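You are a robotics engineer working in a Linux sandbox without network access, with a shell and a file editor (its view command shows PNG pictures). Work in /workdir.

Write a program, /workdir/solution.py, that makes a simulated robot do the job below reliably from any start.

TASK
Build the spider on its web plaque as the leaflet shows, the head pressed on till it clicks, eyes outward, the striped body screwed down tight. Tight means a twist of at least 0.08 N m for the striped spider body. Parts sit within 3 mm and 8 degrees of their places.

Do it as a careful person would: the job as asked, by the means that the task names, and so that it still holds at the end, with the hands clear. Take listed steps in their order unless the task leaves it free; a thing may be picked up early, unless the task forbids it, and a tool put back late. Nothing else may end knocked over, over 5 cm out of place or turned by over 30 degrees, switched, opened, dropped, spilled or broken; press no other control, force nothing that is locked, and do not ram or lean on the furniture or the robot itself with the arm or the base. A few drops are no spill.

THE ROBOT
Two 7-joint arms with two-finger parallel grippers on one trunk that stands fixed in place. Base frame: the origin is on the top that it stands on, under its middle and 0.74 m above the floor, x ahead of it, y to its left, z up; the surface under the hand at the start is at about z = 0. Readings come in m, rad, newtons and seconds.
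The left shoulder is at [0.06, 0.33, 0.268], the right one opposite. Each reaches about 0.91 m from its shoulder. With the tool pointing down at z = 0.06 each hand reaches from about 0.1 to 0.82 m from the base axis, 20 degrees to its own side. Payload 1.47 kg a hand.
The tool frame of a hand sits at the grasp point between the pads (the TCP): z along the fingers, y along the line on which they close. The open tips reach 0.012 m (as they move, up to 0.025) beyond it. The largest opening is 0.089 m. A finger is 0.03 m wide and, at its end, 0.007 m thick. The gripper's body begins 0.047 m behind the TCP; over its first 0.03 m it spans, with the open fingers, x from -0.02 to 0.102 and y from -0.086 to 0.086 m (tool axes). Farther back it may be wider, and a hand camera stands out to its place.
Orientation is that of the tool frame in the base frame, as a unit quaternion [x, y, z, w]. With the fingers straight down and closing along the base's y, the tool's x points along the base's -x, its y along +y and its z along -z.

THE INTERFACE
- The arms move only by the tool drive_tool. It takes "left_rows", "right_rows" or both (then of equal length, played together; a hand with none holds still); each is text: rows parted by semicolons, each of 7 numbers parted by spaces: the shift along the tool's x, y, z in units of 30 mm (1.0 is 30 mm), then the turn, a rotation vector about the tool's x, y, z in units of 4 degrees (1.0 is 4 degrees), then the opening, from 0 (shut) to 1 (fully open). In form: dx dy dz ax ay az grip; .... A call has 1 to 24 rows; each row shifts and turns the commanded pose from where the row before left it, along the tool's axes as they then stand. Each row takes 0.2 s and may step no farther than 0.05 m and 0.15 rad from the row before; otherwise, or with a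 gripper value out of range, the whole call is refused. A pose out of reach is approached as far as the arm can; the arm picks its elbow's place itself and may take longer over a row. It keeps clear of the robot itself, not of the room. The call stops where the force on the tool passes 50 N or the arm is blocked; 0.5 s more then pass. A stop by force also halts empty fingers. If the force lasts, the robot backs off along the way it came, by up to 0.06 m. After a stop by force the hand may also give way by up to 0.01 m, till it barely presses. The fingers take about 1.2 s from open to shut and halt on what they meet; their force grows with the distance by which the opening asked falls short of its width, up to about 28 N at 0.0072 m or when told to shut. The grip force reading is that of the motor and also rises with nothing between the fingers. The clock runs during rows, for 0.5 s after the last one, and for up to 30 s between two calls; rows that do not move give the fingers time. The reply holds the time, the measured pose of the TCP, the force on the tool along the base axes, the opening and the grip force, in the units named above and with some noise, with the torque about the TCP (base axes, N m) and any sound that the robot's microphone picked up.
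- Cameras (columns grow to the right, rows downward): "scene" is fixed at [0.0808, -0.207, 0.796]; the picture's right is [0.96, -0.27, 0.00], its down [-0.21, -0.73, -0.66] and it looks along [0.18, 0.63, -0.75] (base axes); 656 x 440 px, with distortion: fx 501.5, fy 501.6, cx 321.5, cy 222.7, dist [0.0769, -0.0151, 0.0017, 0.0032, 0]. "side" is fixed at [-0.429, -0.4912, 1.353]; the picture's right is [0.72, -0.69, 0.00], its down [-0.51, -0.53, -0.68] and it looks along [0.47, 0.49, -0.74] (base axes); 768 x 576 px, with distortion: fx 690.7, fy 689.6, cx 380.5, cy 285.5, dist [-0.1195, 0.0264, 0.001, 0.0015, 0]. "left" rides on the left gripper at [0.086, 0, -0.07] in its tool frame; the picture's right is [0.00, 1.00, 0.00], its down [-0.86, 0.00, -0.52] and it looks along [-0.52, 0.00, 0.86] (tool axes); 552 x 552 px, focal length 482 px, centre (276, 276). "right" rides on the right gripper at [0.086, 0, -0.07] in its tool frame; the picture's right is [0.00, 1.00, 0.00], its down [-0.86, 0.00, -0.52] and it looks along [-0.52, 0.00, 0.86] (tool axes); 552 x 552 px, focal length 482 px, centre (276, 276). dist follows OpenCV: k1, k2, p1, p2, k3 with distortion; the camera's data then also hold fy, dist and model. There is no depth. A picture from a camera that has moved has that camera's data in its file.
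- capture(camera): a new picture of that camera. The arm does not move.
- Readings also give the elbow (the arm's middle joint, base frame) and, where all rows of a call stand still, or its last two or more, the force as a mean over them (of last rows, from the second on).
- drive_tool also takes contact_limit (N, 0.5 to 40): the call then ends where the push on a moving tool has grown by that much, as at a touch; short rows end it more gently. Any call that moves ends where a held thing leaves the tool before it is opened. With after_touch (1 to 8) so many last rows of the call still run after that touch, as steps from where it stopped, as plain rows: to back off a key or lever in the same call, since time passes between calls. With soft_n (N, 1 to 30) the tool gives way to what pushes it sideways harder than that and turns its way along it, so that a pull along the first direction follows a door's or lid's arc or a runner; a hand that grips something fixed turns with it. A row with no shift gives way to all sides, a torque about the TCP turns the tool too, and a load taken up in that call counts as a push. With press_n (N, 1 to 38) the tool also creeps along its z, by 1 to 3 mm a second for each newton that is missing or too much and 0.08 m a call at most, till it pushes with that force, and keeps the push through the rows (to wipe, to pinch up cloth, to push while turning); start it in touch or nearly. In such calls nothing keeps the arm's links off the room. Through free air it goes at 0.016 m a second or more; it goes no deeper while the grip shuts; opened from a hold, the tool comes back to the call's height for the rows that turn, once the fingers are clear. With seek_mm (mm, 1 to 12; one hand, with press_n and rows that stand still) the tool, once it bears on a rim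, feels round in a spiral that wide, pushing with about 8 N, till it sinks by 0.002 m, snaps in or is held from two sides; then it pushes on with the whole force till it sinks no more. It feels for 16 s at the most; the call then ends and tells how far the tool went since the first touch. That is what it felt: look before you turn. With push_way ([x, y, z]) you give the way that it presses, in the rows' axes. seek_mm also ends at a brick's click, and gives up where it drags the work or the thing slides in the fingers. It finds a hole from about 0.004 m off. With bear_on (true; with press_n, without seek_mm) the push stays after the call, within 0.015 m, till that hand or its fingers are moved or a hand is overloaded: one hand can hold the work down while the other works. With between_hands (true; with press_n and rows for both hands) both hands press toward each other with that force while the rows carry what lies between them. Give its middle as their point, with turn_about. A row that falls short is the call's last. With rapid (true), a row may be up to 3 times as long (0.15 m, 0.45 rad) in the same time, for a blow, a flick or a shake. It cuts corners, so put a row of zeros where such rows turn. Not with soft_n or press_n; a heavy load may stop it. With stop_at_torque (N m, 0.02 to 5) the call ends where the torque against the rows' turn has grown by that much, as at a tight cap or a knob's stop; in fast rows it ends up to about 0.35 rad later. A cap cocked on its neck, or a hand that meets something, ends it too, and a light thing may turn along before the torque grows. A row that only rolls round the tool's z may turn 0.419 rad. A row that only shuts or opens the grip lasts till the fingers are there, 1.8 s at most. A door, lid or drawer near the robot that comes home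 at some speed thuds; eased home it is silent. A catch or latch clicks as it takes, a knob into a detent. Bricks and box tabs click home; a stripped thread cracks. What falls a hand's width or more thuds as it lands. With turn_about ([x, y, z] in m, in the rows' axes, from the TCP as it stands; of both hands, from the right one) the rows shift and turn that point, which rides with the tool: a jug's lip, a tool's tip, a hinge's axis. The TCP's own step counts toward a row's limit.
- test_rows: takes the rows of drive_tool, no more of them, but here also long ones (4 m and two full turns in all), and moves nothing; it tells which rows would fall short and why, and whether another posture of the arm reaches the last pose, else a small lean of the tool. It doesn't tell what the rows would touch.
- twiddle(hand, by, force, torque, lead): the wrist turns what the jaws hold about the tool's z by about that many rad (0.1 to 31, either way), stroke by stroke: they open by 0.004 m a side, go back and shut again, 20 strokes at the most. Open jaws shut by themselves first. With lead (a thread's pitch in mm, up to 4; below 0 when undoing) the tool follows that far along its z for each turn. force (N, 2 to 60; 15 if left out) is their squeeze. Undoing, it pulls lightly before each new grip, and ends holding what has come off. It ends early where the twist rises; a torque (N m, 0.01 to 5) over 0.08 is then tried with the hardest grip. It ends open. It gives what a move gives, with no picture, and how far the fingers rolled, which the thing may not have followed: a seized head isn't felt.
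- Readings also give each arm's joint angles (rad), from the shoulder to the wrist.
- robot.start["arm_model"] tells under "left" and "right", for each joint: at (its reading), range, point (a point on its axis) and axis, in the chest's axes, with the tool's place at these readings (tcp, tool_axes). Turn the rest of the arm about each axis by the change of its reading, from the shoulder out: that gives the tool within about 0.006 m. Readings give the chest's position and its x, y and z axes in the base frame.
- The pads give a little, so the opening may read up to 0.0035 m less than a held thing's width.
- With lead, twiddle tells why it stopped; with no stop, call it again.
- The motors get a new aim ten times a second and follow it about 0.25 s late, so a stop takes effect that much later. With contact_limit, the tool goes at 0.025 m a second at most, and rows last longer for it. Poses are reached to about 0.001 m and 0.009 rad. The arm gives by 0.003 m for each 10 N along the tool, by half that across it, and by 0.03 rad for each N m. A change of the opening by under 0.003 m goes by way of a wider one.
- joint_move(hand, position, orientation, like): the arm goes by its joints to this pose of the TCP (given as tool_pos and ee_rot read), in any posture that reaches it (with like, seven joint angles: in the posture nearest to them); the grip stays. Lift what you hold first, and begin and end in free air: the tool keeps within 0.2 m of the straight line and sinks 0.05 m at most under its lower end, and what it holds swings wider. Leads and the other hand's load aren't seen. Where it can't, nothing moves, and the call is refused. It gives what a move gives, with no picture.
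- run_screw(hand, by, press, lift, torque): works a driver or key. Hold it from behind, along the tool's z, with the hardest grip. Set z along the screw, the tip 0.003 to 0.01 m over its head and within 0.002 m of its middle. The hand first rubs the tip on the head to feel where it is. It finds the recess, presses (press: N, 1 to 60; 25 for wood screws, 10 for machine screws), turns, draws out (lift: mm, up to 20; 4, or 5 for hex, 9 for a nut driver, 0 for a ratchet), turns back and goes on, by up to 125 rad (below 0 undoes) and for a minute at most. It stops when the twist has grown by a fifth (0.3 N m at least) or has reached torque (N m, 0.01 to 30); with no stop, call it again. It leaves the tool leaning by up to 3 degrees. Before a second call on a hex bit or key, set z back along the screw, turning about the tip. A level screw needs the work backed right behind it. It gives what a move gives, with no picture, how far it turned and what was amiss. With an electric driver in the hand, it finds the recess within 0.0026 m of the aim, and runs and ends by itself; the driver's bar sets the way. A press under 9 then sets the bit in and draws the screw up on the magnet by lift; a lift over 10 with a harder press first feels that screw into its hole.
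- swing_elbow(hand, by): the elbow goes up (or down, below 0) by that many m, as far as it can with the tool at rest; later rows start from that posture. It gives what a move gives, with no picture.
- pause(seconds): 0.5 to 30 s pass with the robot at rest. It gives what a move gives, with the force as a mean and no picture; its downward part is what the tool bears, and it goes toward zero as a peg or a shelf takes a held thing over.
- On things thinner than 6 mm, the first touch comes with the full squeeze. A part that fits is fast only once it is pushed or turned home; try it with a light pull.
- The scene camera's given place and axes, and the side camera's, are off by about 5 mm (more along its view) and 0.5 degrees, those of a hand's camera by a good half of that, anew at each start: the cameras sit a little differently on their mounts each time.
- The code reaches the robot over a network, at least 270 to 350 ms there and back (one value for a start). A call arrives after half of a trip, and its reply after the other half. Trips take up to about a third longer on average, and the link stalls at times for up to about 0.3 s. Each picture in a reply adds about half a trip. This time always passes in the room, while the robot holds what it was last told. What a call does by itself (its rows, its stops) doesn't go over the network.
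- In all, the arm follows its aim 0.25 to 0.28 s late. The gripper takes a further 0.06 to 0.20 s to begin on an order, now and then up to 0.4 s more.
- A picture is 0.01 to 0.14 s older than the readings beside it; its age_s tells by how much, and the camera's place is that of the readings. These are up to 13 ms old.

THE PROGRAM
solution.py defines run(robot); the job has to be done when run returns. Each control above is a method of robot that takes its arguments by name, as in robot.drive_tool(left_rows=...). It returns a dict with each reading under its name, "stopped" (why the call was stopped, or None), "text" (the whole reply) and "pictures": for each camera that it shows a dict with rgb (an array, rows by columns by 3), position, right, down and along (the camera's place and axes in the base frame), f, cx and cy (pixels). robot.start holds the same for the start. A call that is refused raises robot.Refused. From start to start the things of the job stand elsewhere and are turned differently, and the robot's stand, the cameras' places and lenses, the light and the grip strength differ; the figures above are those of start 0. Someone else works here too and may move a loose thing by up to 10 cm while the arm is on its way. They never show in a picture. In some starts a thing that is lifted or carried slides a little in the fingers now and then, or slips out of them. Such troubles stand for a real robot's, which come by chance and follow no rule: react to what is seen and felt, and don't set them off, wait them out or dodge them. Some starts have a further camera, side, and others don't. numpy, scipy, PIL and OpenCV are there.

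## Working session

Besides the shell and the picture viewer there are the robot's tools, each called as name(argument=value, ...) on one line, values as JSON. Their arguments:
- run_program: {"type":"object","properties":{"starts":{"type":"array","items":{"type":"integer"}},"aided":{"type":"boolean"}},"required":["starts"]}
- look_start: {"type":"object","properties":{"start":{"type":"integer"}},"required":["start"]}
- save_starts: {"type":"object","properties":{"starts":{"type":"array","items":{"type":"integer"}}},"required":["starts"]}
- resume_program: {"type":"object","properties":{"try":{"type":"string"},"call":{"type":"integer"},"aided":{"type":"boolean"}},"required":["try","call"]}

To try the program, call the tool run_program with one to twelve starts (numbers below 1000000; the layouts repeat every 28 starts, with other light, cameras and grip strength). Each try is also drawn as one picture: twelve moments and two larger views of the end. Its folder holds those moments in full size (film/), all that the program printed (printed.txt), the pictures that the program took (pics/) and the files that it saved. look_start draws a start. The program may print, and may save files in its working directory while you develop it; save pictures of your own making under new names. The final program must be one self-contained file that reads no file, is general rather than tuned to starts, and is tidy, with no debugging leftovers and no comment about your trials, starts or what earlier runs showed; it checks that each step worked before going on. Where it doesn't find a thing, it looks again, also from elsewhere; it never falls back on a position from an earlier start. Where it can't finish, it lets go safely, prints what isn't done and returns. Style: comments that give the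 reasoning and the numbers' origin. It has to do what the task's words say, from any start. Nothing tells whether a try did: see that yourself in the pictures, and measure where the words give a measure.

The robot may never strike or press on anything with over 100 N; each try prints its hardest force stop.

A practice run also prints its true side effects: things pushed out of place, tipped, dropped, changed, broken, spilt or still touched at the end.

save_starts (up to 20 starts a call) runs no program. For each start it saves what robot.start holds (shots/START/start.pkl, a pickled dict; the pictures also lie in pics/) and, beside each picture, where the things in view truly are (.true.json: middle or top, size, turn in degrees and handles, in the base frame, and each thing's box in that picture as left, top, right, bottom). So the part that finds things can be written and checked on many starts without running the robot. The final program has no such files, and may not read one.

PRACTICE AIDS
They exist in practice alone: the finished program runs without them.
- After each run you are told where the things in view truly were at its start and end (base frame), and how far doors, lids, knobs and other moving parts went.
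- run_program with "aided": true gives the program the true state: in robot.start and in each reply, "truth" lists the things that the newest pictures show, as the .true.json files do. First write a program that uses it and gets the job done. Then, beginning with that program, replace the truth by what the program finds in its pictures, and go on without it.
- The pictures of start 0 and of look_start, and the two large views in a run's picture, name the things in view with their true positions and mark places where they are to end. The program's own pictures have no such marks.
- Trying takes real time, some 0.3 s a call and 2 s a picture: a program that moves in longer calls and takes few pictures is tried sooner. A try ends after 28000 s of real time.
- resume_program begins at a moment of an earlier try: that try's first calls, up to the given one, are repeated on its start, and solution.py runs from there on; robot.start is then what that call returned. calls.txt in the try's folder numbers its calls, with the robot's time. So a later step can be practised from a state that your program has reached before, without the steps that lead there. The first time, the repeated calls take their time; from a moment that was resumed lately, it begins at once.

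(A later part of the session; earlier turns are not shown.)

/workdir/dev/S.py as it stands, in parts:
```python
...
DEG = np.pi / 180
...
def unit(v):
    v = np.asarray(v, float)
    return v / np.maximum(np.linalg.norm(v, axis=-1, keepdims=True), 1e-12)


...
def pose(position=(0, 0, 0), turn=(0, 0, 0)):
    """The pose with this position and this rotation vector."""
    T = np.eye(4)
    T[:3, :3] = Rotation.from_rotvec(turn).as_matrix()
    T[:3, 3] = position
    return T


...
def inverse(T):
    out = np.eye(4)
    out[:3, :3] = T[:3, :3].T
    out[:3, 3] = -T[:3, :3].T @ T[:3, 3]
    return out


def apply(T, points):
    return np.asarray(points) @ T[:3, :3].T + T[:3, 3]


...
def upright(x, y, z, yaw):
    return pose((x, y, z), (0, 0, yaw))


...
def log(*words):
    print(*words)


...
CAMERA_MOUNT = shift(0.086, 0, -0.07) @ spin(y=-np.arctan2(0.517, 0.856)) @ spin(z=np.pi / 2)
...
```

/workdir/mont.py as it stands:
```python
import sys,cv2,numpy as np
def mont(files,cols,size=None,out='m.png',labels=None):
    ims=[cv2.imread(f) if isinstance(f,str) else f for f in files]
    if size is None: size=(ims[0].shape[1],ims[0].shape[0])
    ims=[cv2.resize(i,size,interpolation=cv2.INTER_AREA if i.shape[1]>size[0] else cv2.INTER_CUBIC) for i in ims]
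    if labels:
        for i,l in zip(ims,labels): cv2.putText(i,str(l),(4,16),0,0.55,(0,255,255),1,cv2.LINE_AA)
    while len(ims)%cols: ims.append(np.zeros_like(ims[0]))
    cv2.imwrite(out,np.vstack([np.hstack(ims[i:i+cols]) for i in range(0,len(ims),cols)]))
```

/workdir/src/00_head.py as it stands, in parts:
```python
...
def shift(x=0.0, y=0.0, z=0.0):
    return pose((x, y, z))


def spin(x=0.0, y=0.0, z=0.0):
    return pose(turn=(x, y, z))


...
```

```bash
cd /workdir; sed 's/np.float64//g' runs/007_start0/printed.txt | cut -c1-150 | head -42; python3 -c "
from mont import *
import pickle
D=pickle.load(open('runs/007_start0/data.pkl','rb'))
ims=[cv2.rotate(p['rgb'][...,::-1].copy(),cv2.ROTATE_180) if t=='plaque' else cv2.rotate(p['rgb'][...,::-1].copy(),cv2.ROTATE_180)[136:416,136:416] for t,r,p in D]
mont(ims,8,(245,245),'pics/m0.png',range(len(D)))
"
```

```text
True
plaque 0 0 [-1.871 -0.668  1.749  2.176  0.513  1.475  2.655] ((0.0006059402740321836), (0.0042551041132590246)) 6.6
plaque 0 31 [-0.969 -0.871  1.019  2.806  0.836  1.075  2.498] ((0.0006124738330730601), (0.0030350481801064955)) 10.8
plaque -60 31 [-0.906 -0.661  0.941  2.8    0.682  0.901  1.545] ((0.0005245438965119026), (0.002322987856291898)) 15.1
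plaque -90 0 [-0.754 -0.595  1.244  2.695  0.075  0.876  1.883] ((0.0003789987193402335), (0.004150336064105881)) 19.4
plaque -120 45 [-0.801 -0.229  0.607  2.627  0.389  0.911  0.555] ((0.000504994131561716), (0.0030160866844849542)) 24.2
plaque -180 31 [-0.525 -0.414  0.555  2.752  0.307  0.77  -0.23 ] ((0.0005429542789152378), (0.005021100129169555)) 28.3
plaque -180 5 [ 0.578 -0.475 -0.241  2.871  2.402 -0.387 -2.159] ((0.0003899941566761935), (0.0018760564924522282)) 35.0
plaque -240 45 [ 0.185 -0.192  0.012  2.637 -0.229  0.873 -0.684] ((0.0001397577353262704), (0.005465423464833509)) 42.4
plaque -270 31 [ 0.072 -0.428 -0.017  2.815 -0.005  0.75  -1.513] ((0.0005375323482630306), (0.0027976686620372363)) 46.7
plaque -270 0 [-0.059 -0.374 -0.396  2.608  0.387  1.143 -2.196] ((0.00040706910413161466), (0.002948099434149134)) 50.8
plaque -300 50 [ 0.143 -0.506  0.19   2.964 -0.387  0.644 -1.471] ((0.00030830027776922766), (0.0018018019855201668)) 54.9
plaque -90 65 [-0.482 -0.059 -0.051  2.611  0.597  1.009  0.607] ((0.00031577819881108295), (0.0023890313156980274)) 62.0
no long -15 0
long -15 35 [-0.195  0.058  0.204  2.457  0.014  0.567  2.876] ((0.00036814042988774604), (0.005979874627966458)) 67.9
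long -15 62 [-0.278  0.054 -0.093  2.759 -1.215 -0.33  -2.506] ((0.00012806135319101236), (0.004689535772310574)) 78.6
long -60 45 [-0.44   0.035  0.372  2.506  0.407  0.534  1.677] ((0.000646101950667122), (0.004918159885958741)) 86.5
other posture [-0.314 -0.017  0.358  2.604 -0.356  0.372 -2.251] [-0.68 -0.03  0.72  2.61 -0.32  0.37 -2.28]
long 30 45 [-0.314 -0.017  0.358  2.604 -0.356  0.372 -2.251] ((0.0003873367040555598), (0.00405923242538838)) 94.2
long -105 31 [-0.202  0.082  0.23   2.414 -0.033  0.648  1.361] ((0.0007298102446211695), (0.0016190596761488454)) 101.4
long 75 31 [-0.012  0.089  0.012  2.398  0.007  0.656 -1.836] ((0.00018185523680340807), (0.004967759781327357)) 109.4
other posture [-0.07   0.016 -0.15   2.278  0.489  1.002  1.051] [-0.32  0.01  0.1   2.28  0.49  1.    1.05]
long -105 55 [-0.316  0.157  0.119  2.332  0.545  0.819  0.96 ] ((0.0006780052726943841), (0.0029205732605466594)) 117.4
long 75 55 [ 0.052  0.098  0.162  2.423 -0.681  0.723 -1.077] ((0.0005388652339362886), (0.0028804461529991225)) 124.5
no long -195 40
short 167 0 [ 0.016 -0.133  0.768  2.754 -1.463  0.192  1.99 ] ((0.00019340780228770986), (0.0013326578135077086)) 132.6
short 167 35 [ 0.25   0.079  0.492  2.416 -0.009  0.714  0.522] ((0.0002117804395120173), (0.002607886368162926)) 137.4
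short 167 62 [0.314 0.487 0.34  1.878 0.066 1.297 0.398] ((0.0004049476449876755), (0.005687098398235109)) 141.3
short 122 45 [ 0.471  0.225  0.319  2.199 -0.143  0.974 -0.126] ((0.0003757550390986905), (0.004181234394310732)) 145.0
short 212 45 [0.562 0.106 0.077 2.372 0.311 0.782 0.962] ((0.0005991588001495593), (0.0033812731890079067)) 149.3
other posture [ 0.529  0.031  0.211  2.482 -0.007  0.625 -1.054] [ 0.29  0.04  0.45  2.48 -0.02  0.63 -1.04]
short 77 31 [ 0.529  0.031  0.211  2.482 -0.007  0.625 -1.052] ((0.000550894001904877), (0.002599394249213107)) 154.8
short 257 31 [ 0.606  0.054  0.162  2.452 -0.019  0.641  2.124] ((0.0006691265078696102), (0.00289296620992573)) 161.5
short 77 55 [ 0.82   0.257  0.129  2.173 -0.405  1.037 -0.581] ((0.0005548930229185363), (0.004730344924433838)) 167.7
short 257 55 [ 0.585  0.054 -0.037  2.485  0.681  0.698  1.082] ((0.00019992552809855623), (0.004209327916413897)) 174.1
other posture [ 0.712 -0.026  0.068  2.59  -0.185  0.457 -2.426] [ 0.52 -0.03  0.26  2.59 -0.17  0.45 -2.44]
short -13 40 [ 0.712 -0.026  0.068  2.59  -0.185  0.457 -2.426] ((0.0006690133820799408), (0.004294023129210592)) 182.8
no head 0 0
no head 0 31
other posture [ 1.339 -0.236 -1.857  2.728  0.466 -0.161  2.34 ] [ 1.33 -0.21 -1.95  2.75  0.   -0.15  2.72]
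head 0 60 [ 1.34  -0.234 -1.859  2.728  0.464 -0.161  2.34 ] ((0.0005728869062854317), (0.0054963668032656085)) 192.0
head 60 60 [ 0.995  0.435 -1.316  2.595 -0.096  0.173 -1.983] ((0.0005135572464381683), (0.0023740206252170527)) 201.9
```

View /workdir/pics/m0.png

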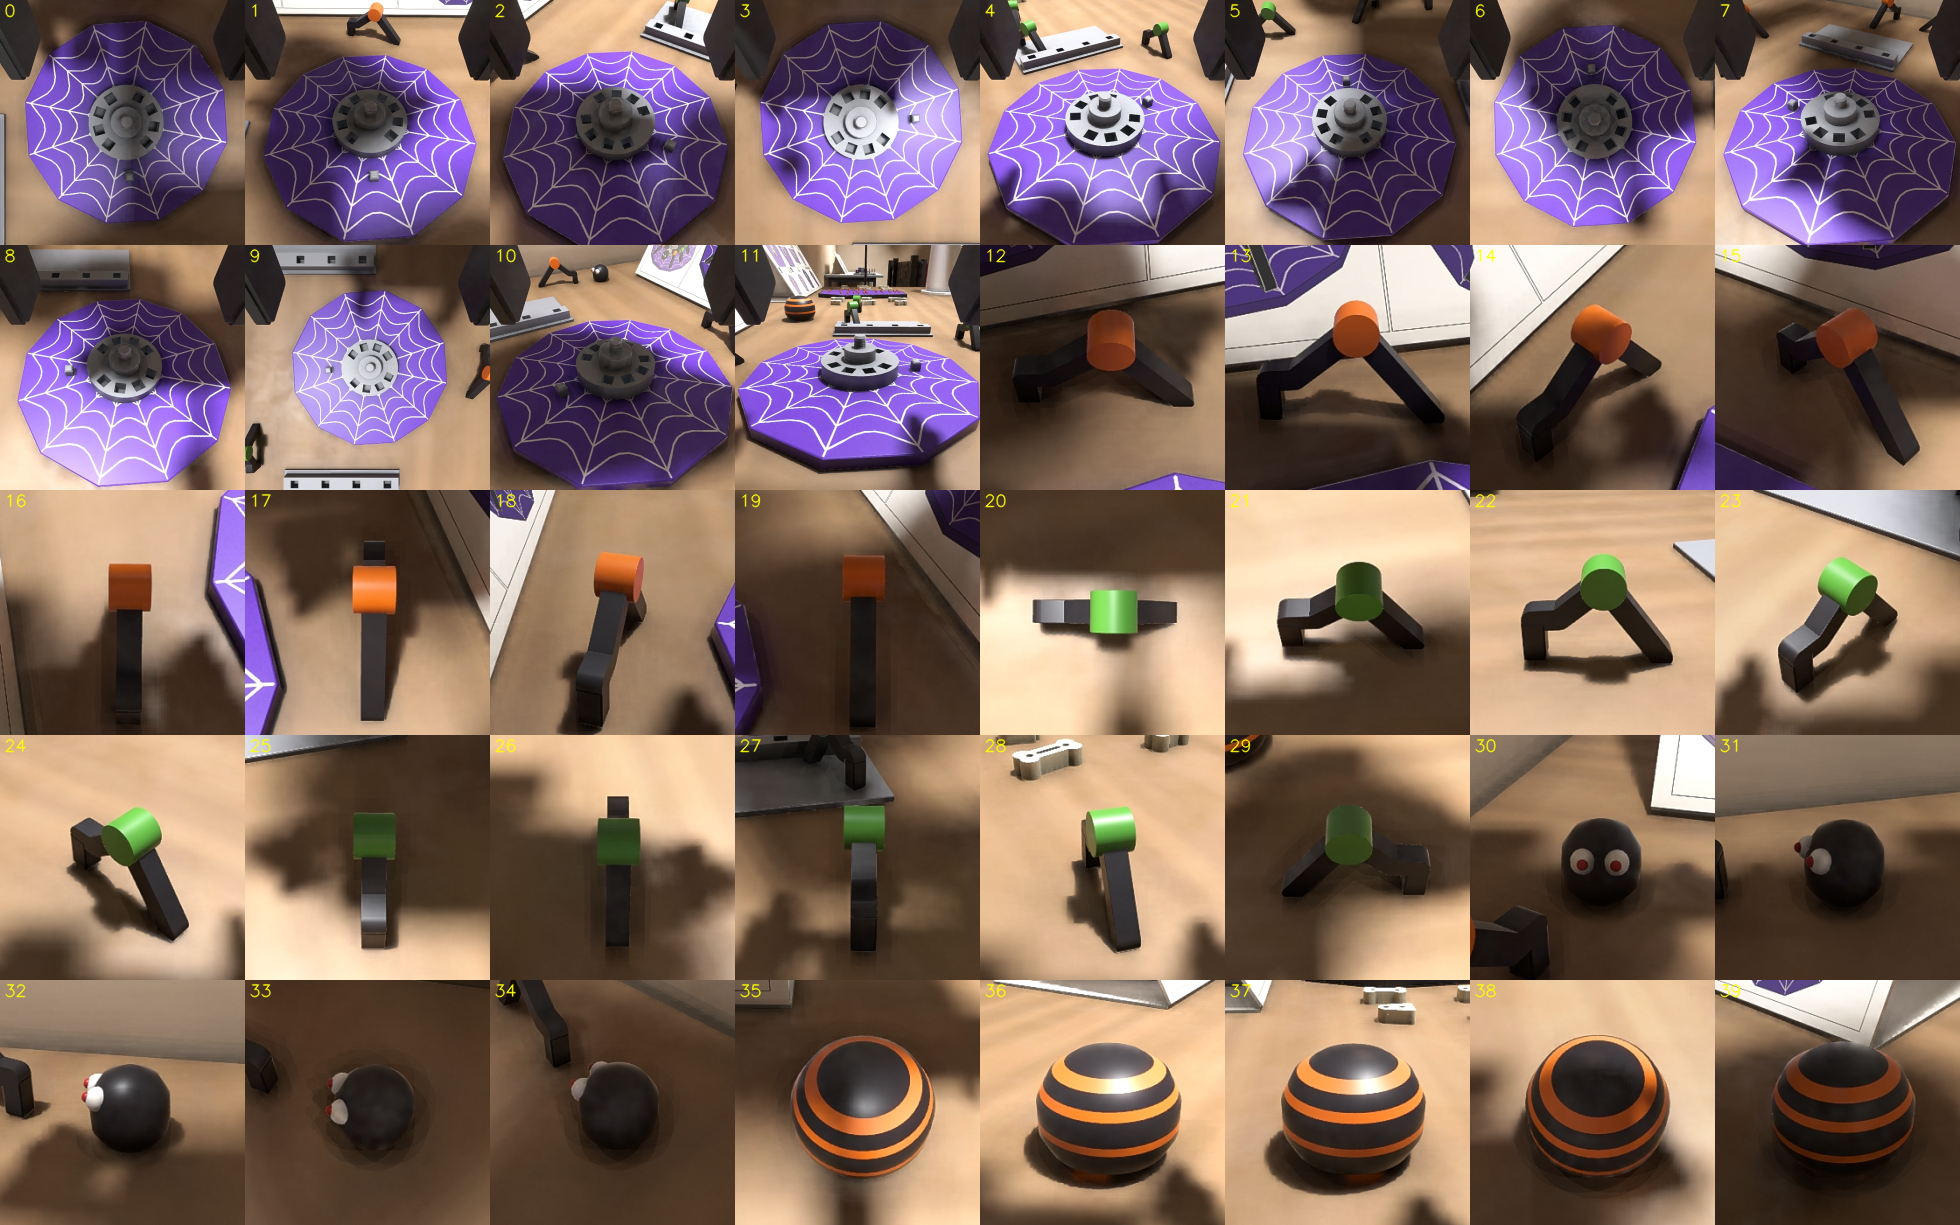

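```bash
cd /workdir; cat > dev/geo.py <<'E'
import sys;sys.path[:0]=['.','dev']
from S import *; import pickle,time
from mont import *
np.set_printoptions(precision=2,suppress=True,linewidth=150)
D=pickle.load(open('runs/007_start0/data.pkl','rb'))
def camT(p):
    T=np.eye(4);T[:3,:3]=Rotation.from_matrix(np.c_[p['right'],p['down'],p['along']]).as_matrix();T[:3,3]=p['position'];return T
def toolT(d,h='left'): return pose(d[h+'_tool_pos'],Rotation.from_quat(d[h+'_ee_rot']).as_rotvec())
def proj(C,P,f=482):
    x=apply(inverse(C),P);return x[...,:2]/x[...,2:]*f+275.5
def samp(img,uv):
    return ndimage.map_coordinates(img,[uv[...,1],uv[...,0]],order=1,mode='nearest')
def rect(img,C,T,half,res,axes=(0,1)):
    g=np.arange(-half,half,res)+res/2;P=np.zeros((len(g),len(g),3));P[...,axes[0]]=g[None];P[...,axes[1]]=g[::-1,None]
    uv=proj(C,apply(T,P)).astype(np.float32);return cv2.remap(img,uv[...,0],uv[...,1],cv2.INTER_CUBIC)
E
cat > dev/geo1.py <<'E'
from geo import *
V=[(r,p) for t,r,p in D if t=='plaque']
a=(15+30*np.arange(12))*DEG;rr=np.arange(.042,.088,.003)
P=np.array([[r*np.cos(x),r*np.sin(x),0] for x in a for r in rr]);Tn=np.array([[np.cos(x),np.sin(x),0] for x in a for r in rr])
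for mode in ('tool','cam'):
  Cs=[camT(p) if mode=='cam' else toolT(r)@CAMERA_MOUNT for r,p in V]
  x=np.r_[.353,.33,.008,184*DEG,np.zeros(6)]
  for w in (12,8,4,3):
    obs=[]
    for C,(r,p) in zip(Cs,V):
        C2=C@pose(x[4:7],x[7:]);W=upright(*x[:4]);uv=proj(C2,apply(W,P));t=unit(proj(C2,apply(W,P+Tn*1e-4))-uv);n=np.c_[-t[:,1],t[:,0]]
        s=np.arange(-w-3,w+3.01,.25);g=np.log(p['rgb'][...,1]+8.);g=cv2.GaussianBlur(g,(0,0),1.0)
        pr=samp(g,uv[:,None]+s[None,:,None]*n[:,None]);rid=pr[:,12:-12]-np.maximum(pr[:,:-24],pr[:,24:]);k=rid.argmax(1);ok=(rid.max(1)>.2)&(uv.min(1)>5)&(uv.max(1)<546)
        d=s[12:-12][k];obs.append((P[ok],(uv+d[:,None]*n)[ok],n[ok]))
    def res(x,cat=True):
        o=[np.sum((proj(C@pose(x[4:7],x[7:]),apply(upright(*x[:4]),Pp))-q)*n,1) for C,(Pp,q,n) in zip(Cs,obs)]
        return np.concatenate(o) if cat else o
    x=least_squares(res,x,loss='soft_l1',f_scale=.5,x_scale=1e-3).x
  print(mode,x[:3]*1000,x[3]/DEG,x[4:7]*1000,x[7:]/DEG,[round(float(np.median(abs(o))),2) for o in res(x,False)],[len(o) for o in res(x,False)])
pickle.dump(x,open('dev/cal7.pkl','wb'))
ims=[rect(p['rgb'][...,::-1].copy(),C@pose(x[4:7],x[7:]),upright(*x[:4]),.1,.0002) for C,(r,p) in zip(Cs,V)]
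nm=[i/cv2.GaussianBlur(i.astype(np.float32),(0,0),25).mean(2,keepdims=True).clip(5) for i in ims]
m=np.median(nm[:11],0);cv2.imwrite('pics/m0.png',(m*100).clip(0,255).astype(np.uint8));np.save('dev/web.npy',m)
E
python3 dev/geo1.py
```

```text
tool [352.53 329.49   6.25] 183.7174411434421 [  3.3   -0.21 -63.81] [ 0.03 -0.05 -0.12] [0.27, 0.22, 0.23, 0.48, 0.21, 0.24, 0.25, 0.25, 0.23, 0.24, 0.28, 0.52] [151, 145, 142, 151, 132, 141, 148, 136, 143, 167, 130, 108]
cam [352.96 330.61   7.59] 183.68142051640186 [ 2.42  0.52 -3.08] [ 0.15  0.03 -0.13] [0.24, 0.24, 0.24, 0.24, 0.47, 0.48, 0.25, 0.27, 0.25, 0.26, 0.29, 0.24] [192, 184, 183, 183, 169, 181, 189, 172, 183, 168, 167, 140]
```

View /workdir/pics/m0.png

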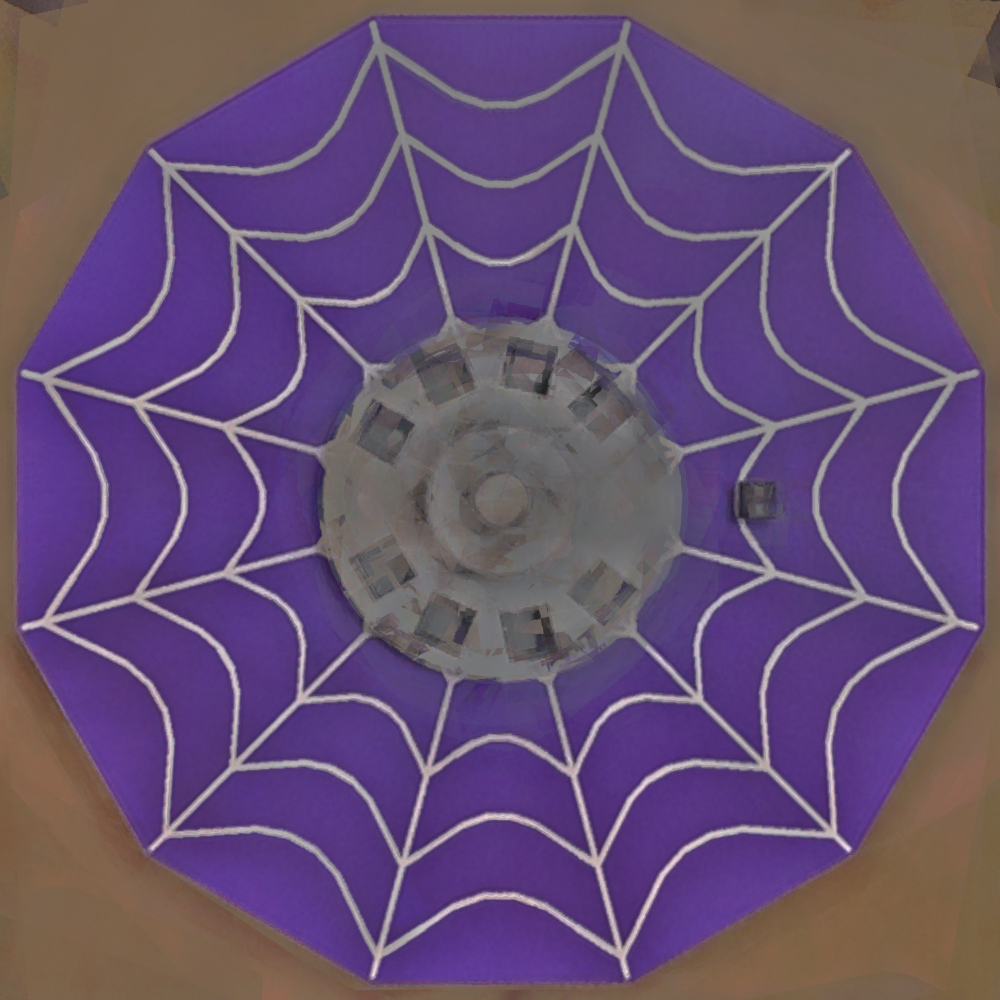

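```bash
cd /workdir; cat > dev/geo2.py <<'E'
from geo import *
m=np.load('dev/web.npy')[...,1]
ts=np.arange(-12,12.1,2)
for r0,lo,hi in ((1,44,58),(2,61,77),(3,77,96)):
    out=[]
    for t in ts:
        rs=np.arange(lo,hi,.05);v=[]
        for k in range(1,12):
            a=(30*k+t)*DEG;v.append(samp(m,np.c_[499.5+rs*5*np.cos(a),499.5-rs*5*np.sin(a)]))
        v=ndimage.gaussian_filter1d(np.mean(v,0),8);out.append(rs[v.argmax()])
    print(np.array(out),np.array(out)/out[6])
V=[(r,p) for t,r,p in D if t=='plaque']
def model(g):
    P=[];Tn=[]
    for k in range(12):
        x=(15+30*k)*DEG
        for r in np.arange(.042,.092,.003):P.append([r*np.cos(x),r*np.sin(x),0]);Tn.append([np.cos(x),np.sin(x),0])
        for R in g[:3]:
            for t in np.arange(-11,11.1,2.):
                f=lambda t:R*(1-g[3]*np.cos(t*6*DEG))*np.array([np.cos((30*k+t)*DEG),np.sin((30*k+t)*DEG),0])
                P.append(f(t));Tn.append(unit(f(t+.1)-f(t)))
    return np.array(P),np.array(Tn)
for mode in ('tool','cam'):
  Cs=[camT(p) if mode=='cam' else toolT(r)@CAMERA_MOUNT for r,p in V]
  x=np.r_[pickle.load(open('dev/cal7.pkl','rb')),.0565,.075,.094,.16,1]
  for w in (8,4,3,3):
    obs=[];P,Tn=model(x[10:])
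    for C,(r,p) in zip(Cs,V):
        C2=C@pose(x[4:7],x[7:10]);W=upright(*x[:4]);uv=proj(C2,apply(W,P));t=unit(proj(C2,apply(W,P+Tn*1e-4))-uv);n=np.c_[-t[:,1],t[:,0]]
        s=np.arange(-w-3,w+3.01,.25);g=np.log(p['rgb'][...,1]+8.);g=cv2.GaussianBlur(g,(0,0),1.0)
        pr=samp(g,uv[:,None]+s[None,:,None]*n[:,None]);rid=pr[:,12:-12]-np.maximum(pr[:,:-24],pr[:,24:]);k=rid.argmax(1);ok=(rid.max(1)>.2)&(uv.min(1)>5)&(uv.max(1)<546)
        wt=np.maximum(rid-.5*rid.max(1,keepdims=True),0)+1e-9;d=(wt*s[12:-12]).sum(1)/wt.sum(1);obs.append((ok,(uv+d[:,None]*n)[ok],n[ok]))
    def res(x,cat=True):
        P,_=model(x[10:])
        o=[np.sum((proj(C@pose(x[4:7],x[7:10]),apply(upright(*x[:4]),P[ok]),482)-q)*n,1) for C,(ok,q,n) in zip(Cs,obs)]
        return np.concatenate(o) if cat else o
    x=least_squares(res,x,loss='soft_l1',f_scale=.5,x_scale=1e-3,max_nfev=15).x
  print(mode,x[:3]*1000,x[3]/DEG,x[4:7]*1000,x[7:10]/DEG,x[10:14]*1000,[round(float(np.median(abs(o))),2) for o in res(x,False)])
  P,_=model(x[10:]);ee=[]
  for C,(ok,q,n),(r,p) in zip(Cs,obs,V):
      y=least_squares(lambda y:np.sum((proj(C@pose(x[4:7],x[7:10]),apply(upright(*(x[:4]+y)),P[ok]))-q)*n,1),np.zeros(4),loss='soft_l1',f_scale=.5,x_scale=1e-3)
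      ee.append(np.r_[y.x[:3]*1000,y.x[3]/DEG,np.median(abs(y.fun)),(camT(p)@inverse(CAMERA_MOUNT)-toolT(r))[:3,3]*1000])
  print(np.array(ee))
  pickle.dump(x,open(f'dev/cal7{mode}.pkl','wb'))
E
python3 dev/geo2.py
```

```text
[53.65 51.75 50.1  48.8  48.05 47.5  47.45 47.5  48.05 48.8  50.1  51.75 53.6 ] [1.13 1.09 1.06 1.03 1.01 1.   1.   1.   1.01 1.03 1.06 1.09 1.13]
[71.5  69.05 66.9  65.1  64.15 63.35 63.3  63.35 64.1  65.1  66.85 69.05 71.5 ] [1.13 1.09 1.06 1.03 1.01 1.   1.   1.   1.01 1.03 1.06 1.09 1.13]
[89.5  86.45 83.65 81.4  80.15 79.15 79.1  79.15 80.1  81.4  83.65 86.45 89.5 ] [1.13 1.09 1.06 1.03 1.01 1.   1.   1.   1.01 1.03 1.06 1.09 1.13]
tool [352.72 329.62   7.93] 183.63593564728598 [2.39 0.14 9.12] [ 0.11 -0.04 -0.05] [ 52.78  70.35  87.95 158.22] [0.79, 0.28, 0.18, 0.44, 0.25, 0.24, 0.34, 0.28, 0.18, 0.25, 0.34, 0.36]
[[ 0.02  0.48  0.01  0.    0.16  0.05  0.44 -0.14]
 [-0.   -0.17  0.05 -0.05  0.15 -0.02  0.73 -0.31]
 [ 0.03  0.05  0.1   0.01  0.15  0.09  0.98 -0.25]
 [-0.12 -0.23 -0.33  0.06  0.17  0.13  1.19  0.35]
 [-0.04  0.11  0.1   0.06  0.16  0.38  0.96 -0.59]
 [-0.01  0.1  -0.    0.06  0.16  0.26  0.74 -0.18]
 [ 0.21  0.07  0.21 -0.04  0.16  0.37  1.08 -0.29]
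 [-0.13 -0.    0.06 -0.06  0.16  0.56  0.81 -0.15]
 [ 0.04  0.02  0.01  0.04  0.14  0.19  0.57 -0.16]
 [-0.14 -0.12 -0.22  0.02  0.12  0.27  0.83  0.06]
 [ 0.07 -0.14 -0.1  -0.1   0.17  0.26  0.53  0.01]
 [ 0.1  -0.08 -0.04 -0.12  0.24  0.11  1.01 -0.19]]
cam [353.01 330.66   7.92] 183.6557156664327 [2.32 0.64 9.28] [ 0.19  0.02 -0.11] [ 52.72  70.27  87.85 158.3 ] [0.2, 0.3, 0.19, 0.19, 0.47, 0.34, 0.29, 0.26, 0.24, 0.22, 0.36, 0.25]
[[-0.03  0.06 -0.04  0.02  0.16  0.05  0.44 -0.14]
 [-0.03 -0.17 -0.06 -0.02  0.15 -0.02  0.73 -0.31]
 [ 0.08 -0.02 -0.05 -0.02  0.16  0.09  0.98 -0.25]
 [-0.02  0.01  0.19  0.02  0.16  0.13  1.19  0.35]
 [ 0.05 -0.11 -0.37 -0.01  0.18  0.38  0.96 -0.59]
 [-0.14 -0.2  -0.08  0.01  0.17  0.26  0.74 -0.18]
 [ 0.04  0.18  0.01  0.02  0.17  0.37  1.08 -0.29]
 [ 0.04 -0.    0.17 -0.02  0.16  0.56  0.81 -0.15]
 [-0.13 -0.05  0.11  0.01  0.14  0.19  0.57 -0.16]
 [-0.08  0.12 -0.08  0.02  0.12  0.27  0.83  0.06]
 [ 0.04 -0.35  0.25 -0.02  0.16  0.26  0.53  0.01]
 [-0.05 -0.23 -0.11 -0.04  0.23  0.11  1.01 -0.19]]
```

```bash
cd /workdir; cat >> dev/geo.py <<'E'
import os
X7=pickle.load(open('dev/cal7cam.pkl','rb'))
def Cof(i): return camT(D[i][2])@pose(X7[4:7],X7[7:10])
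def img(i,g=.6): return (255*(D[i][2]['rgb'][...,::-1]/255.)**g).astype(np.uint8)
def grid(im,half,res,step=.005,off=(0,0)):
    im=im.copy();n=im.shape[0]
    for k in range(-30,31):
        for j in range(-30,31):
            u=int(round((k*step-off[0]+half)/res-.5));v=int(round((half-(j*step-off[1]))/res-.5))
            if 0<=u<n and 0<=v<n: cv2.circle(im,(u,v),3 if k==0 or j==0 else 1,(0,255,255) if k%2==0 and j%2==0 else (0,0,255),-1)
    return im
E
cat > dev/geo3.py <<'E'
from geo import *
W=upright(X7[0],X7[1],0,X7[3])
for z in np.arange(.016,.0225,.0005):
    ims=[np.log(rect(D[i][2]['rgb'][...,1].astype(np.float32),Cof(i),W@shift(z=z),.036,.0002)+8) for i in range(11)]
    g=np.arange(-.036,.036,.0002);rr=np.hypot(*np.meshgrid(g,g));m=(rr>.02)&(rr<.031)
    e=[cv2.GaussianBlur(np.hypot(*np.gradient(cv2.GaussianBlur(i,(0,0),1))),(0,0),.5)[m[:i.shape[0],:i.shape[1]]] for i in ims]
    print(round(z*1000,1),round(np.std(np.mean(e,0))*1000,2),end='; ')
a=[grid(rect(img(i,1),Cof(i),W@shift(z=.019),.06,.000125),.06,.000125) for i in (3,)]
a+=[grid(rect(img(11,1),Cof(11),W@shift(z=.02),.06,.000125,(0,2)),.06,.000125,off=(0,.02))]
mont(a,2,None,'pics/m0.png')
E
python3 dev/geo3.py
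```

```text
16.0 nan; 16.5 nan; 17.0 nan; 17.5 nan; 18.0 nan; 18.5 nan; 19.0 nan; 19.5 nan; 20.0 nan; 20.5 nan; 21.0 nan; 21.5 nan; 22.0 nan; /workdir/dev/geo3.py:4: RuntimeWarning: invalid value encountered in log
  ims=[np.log(rect(D[i][2]['rgb'][...,1].astype(np.float32),Cof(i),W@shift(z=z),.036,.0002)+8) for i in range(11)]
```

View /workdir/pics/m0.png

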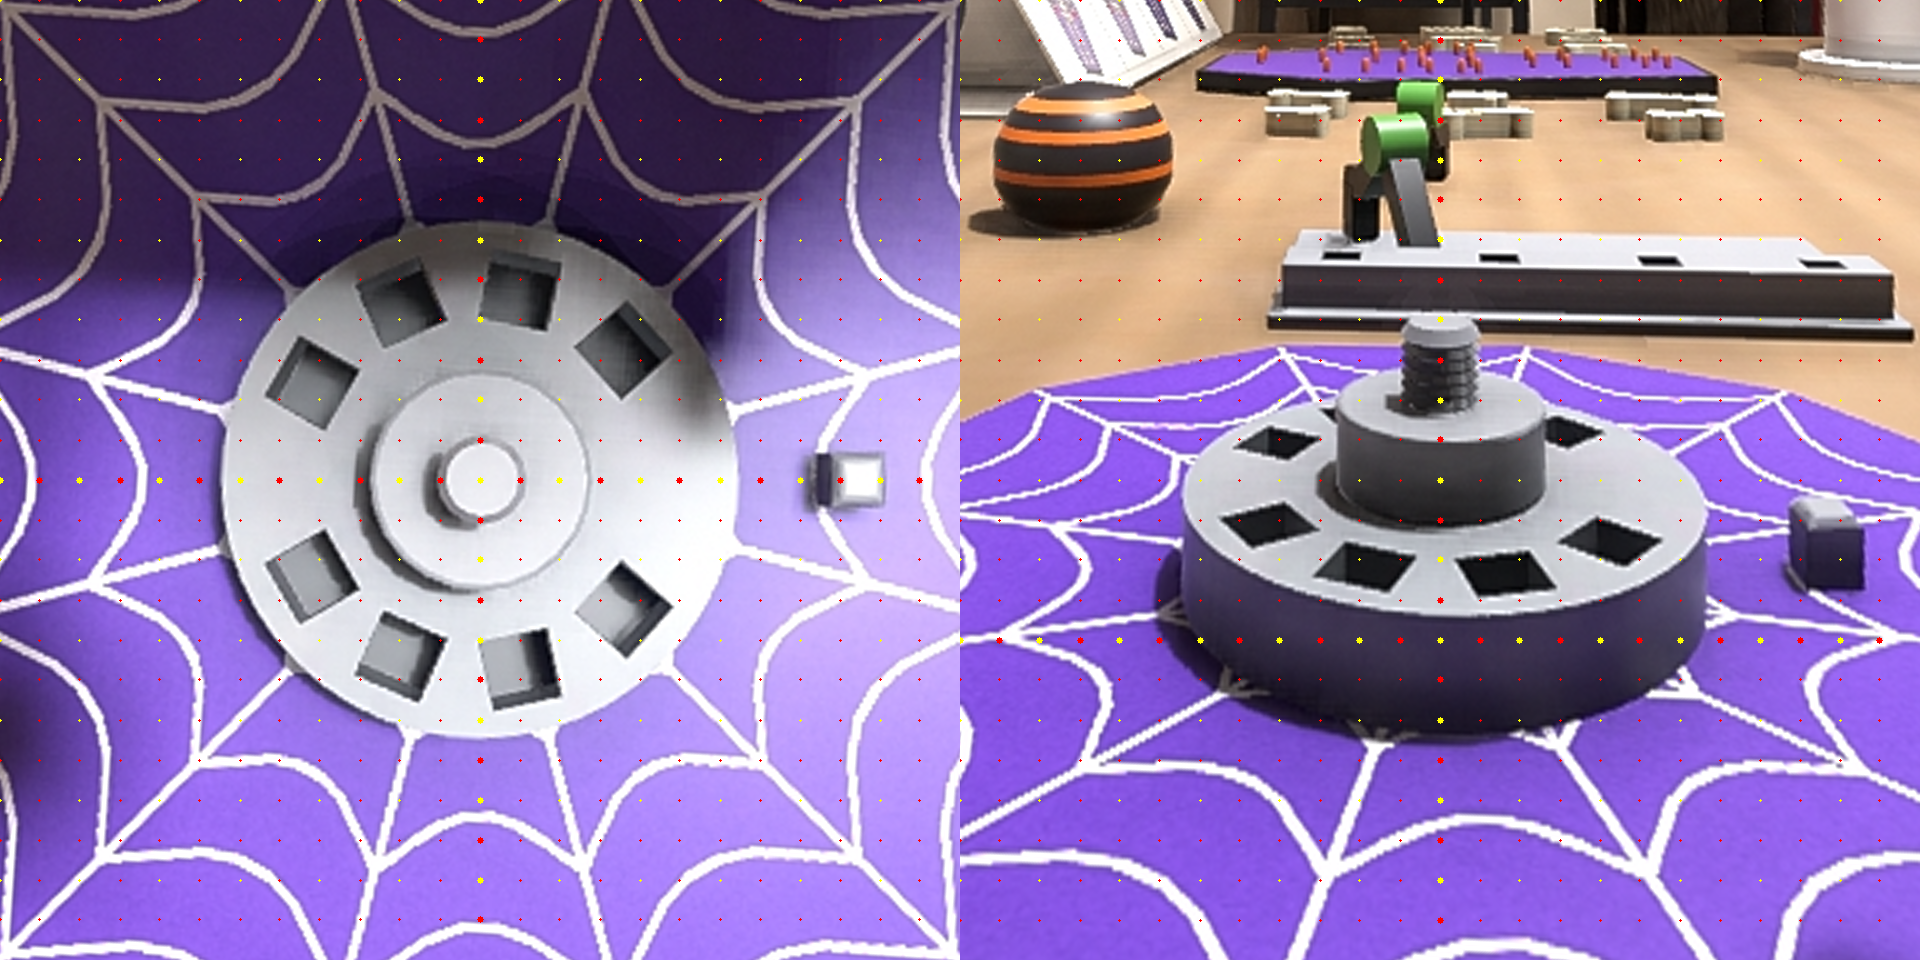

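```bash
cd /workdir; cat > dev/geo4.py <<'E'
from geo import *
W=upright(X7[0],X7[1],0,X7[3])
# sockets: edge fit
def sock(g):
    P=[];N=[]
    for a in (42,78,114,150):
      for s in (1,-1):
        T=spin(z=s*a*DEG)@shift(g[0],0,g[2])
        for k in range(4):
            for t in (-.002,0,.002):
                U=T@spin(z=k*np.pi/2);P.append(apply(U,[g[1]/2,t,0]));N.append(U[:3,0])
    return np.array(P),np.array(N)
g=np.array([.024,.0084,.02])
for it in range(3):
    obs=[];P,N=sock(g)
    for i in (0,2,3,4,5,7,8,9,11):
        C=Cof(i);uv=proj(C,apply(W,P));t=unit(proj(C,apply(W,P+np.cross(N,[0,0,1])*1e-4))-uv);n=np.c_[-t[:,1],t[:,0]];n*=np.sign(np.sum(n*(proj(C,apply(W,P+N*1e-4))-uv),1))[:,None]
        s=np.arange(-3,3.01,.1);G=cv2.GaussianBlur(D[i][2]['rgb'].mean(2).astype(np.float32),(0,0),.6)
        pr=np.gradient(ndimage.gaussian_filter1d(samp(G,uv[:,None]+s[None,:,None]*n[:,None]),5,axis=1),axis=1);ok=pr.max(1)>1.5
        obs.append((C,ok,(uv+s[pr.argmax(1)][:,None]*n)[ok],n[ok]))
    r=least_squares(lambda g:np.concatenate([np.sum((proj(C,apply(W,sock(g)[0][ok]))-q)*n,1) for C,ok,q,n in obs]),g,loss='soft_l1',f_scale=.3,x_scale=1e-3);g=r.x
print(g*1000,np.median(abs(r.fun)))
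a=[]
for i,c,yaw in ((13,[.482,.3245],-105),(22,[.356,.0525],77)):
    T=upright(*c,0,yaw*DEG);side=np.sign(apply(inverse(T),Cof(i)[:3,3])[1])
    a.append(grid(rect(img(i,.45),Cof(i),T@shift(0,side*.0035,.02),.04,.0001,(0,2)),.04,.0001,off=(0,.02)))
for i,c,yaw in ((32,[.458,.5625],-169),(36,[.459,.0985],0)):
    v=Cof(i)[:3,3]-np.r_[c,.02];T=upright(*c,0,np.arctan2(v[1],v[0])+np.pi/2)
    a.append(grid(rect(img(i,.45),Cof(i),T@shift(0,0,.02),.04,.0001,(0,2)),.04,.0001,off=(0,.02)))
mont([x[130:680] for x in a],2,None,'pics/m0.png')
E
python3 dev/geo4.py
```

```text
[24.09  8.7  19.96] 0.20047114963976867
```

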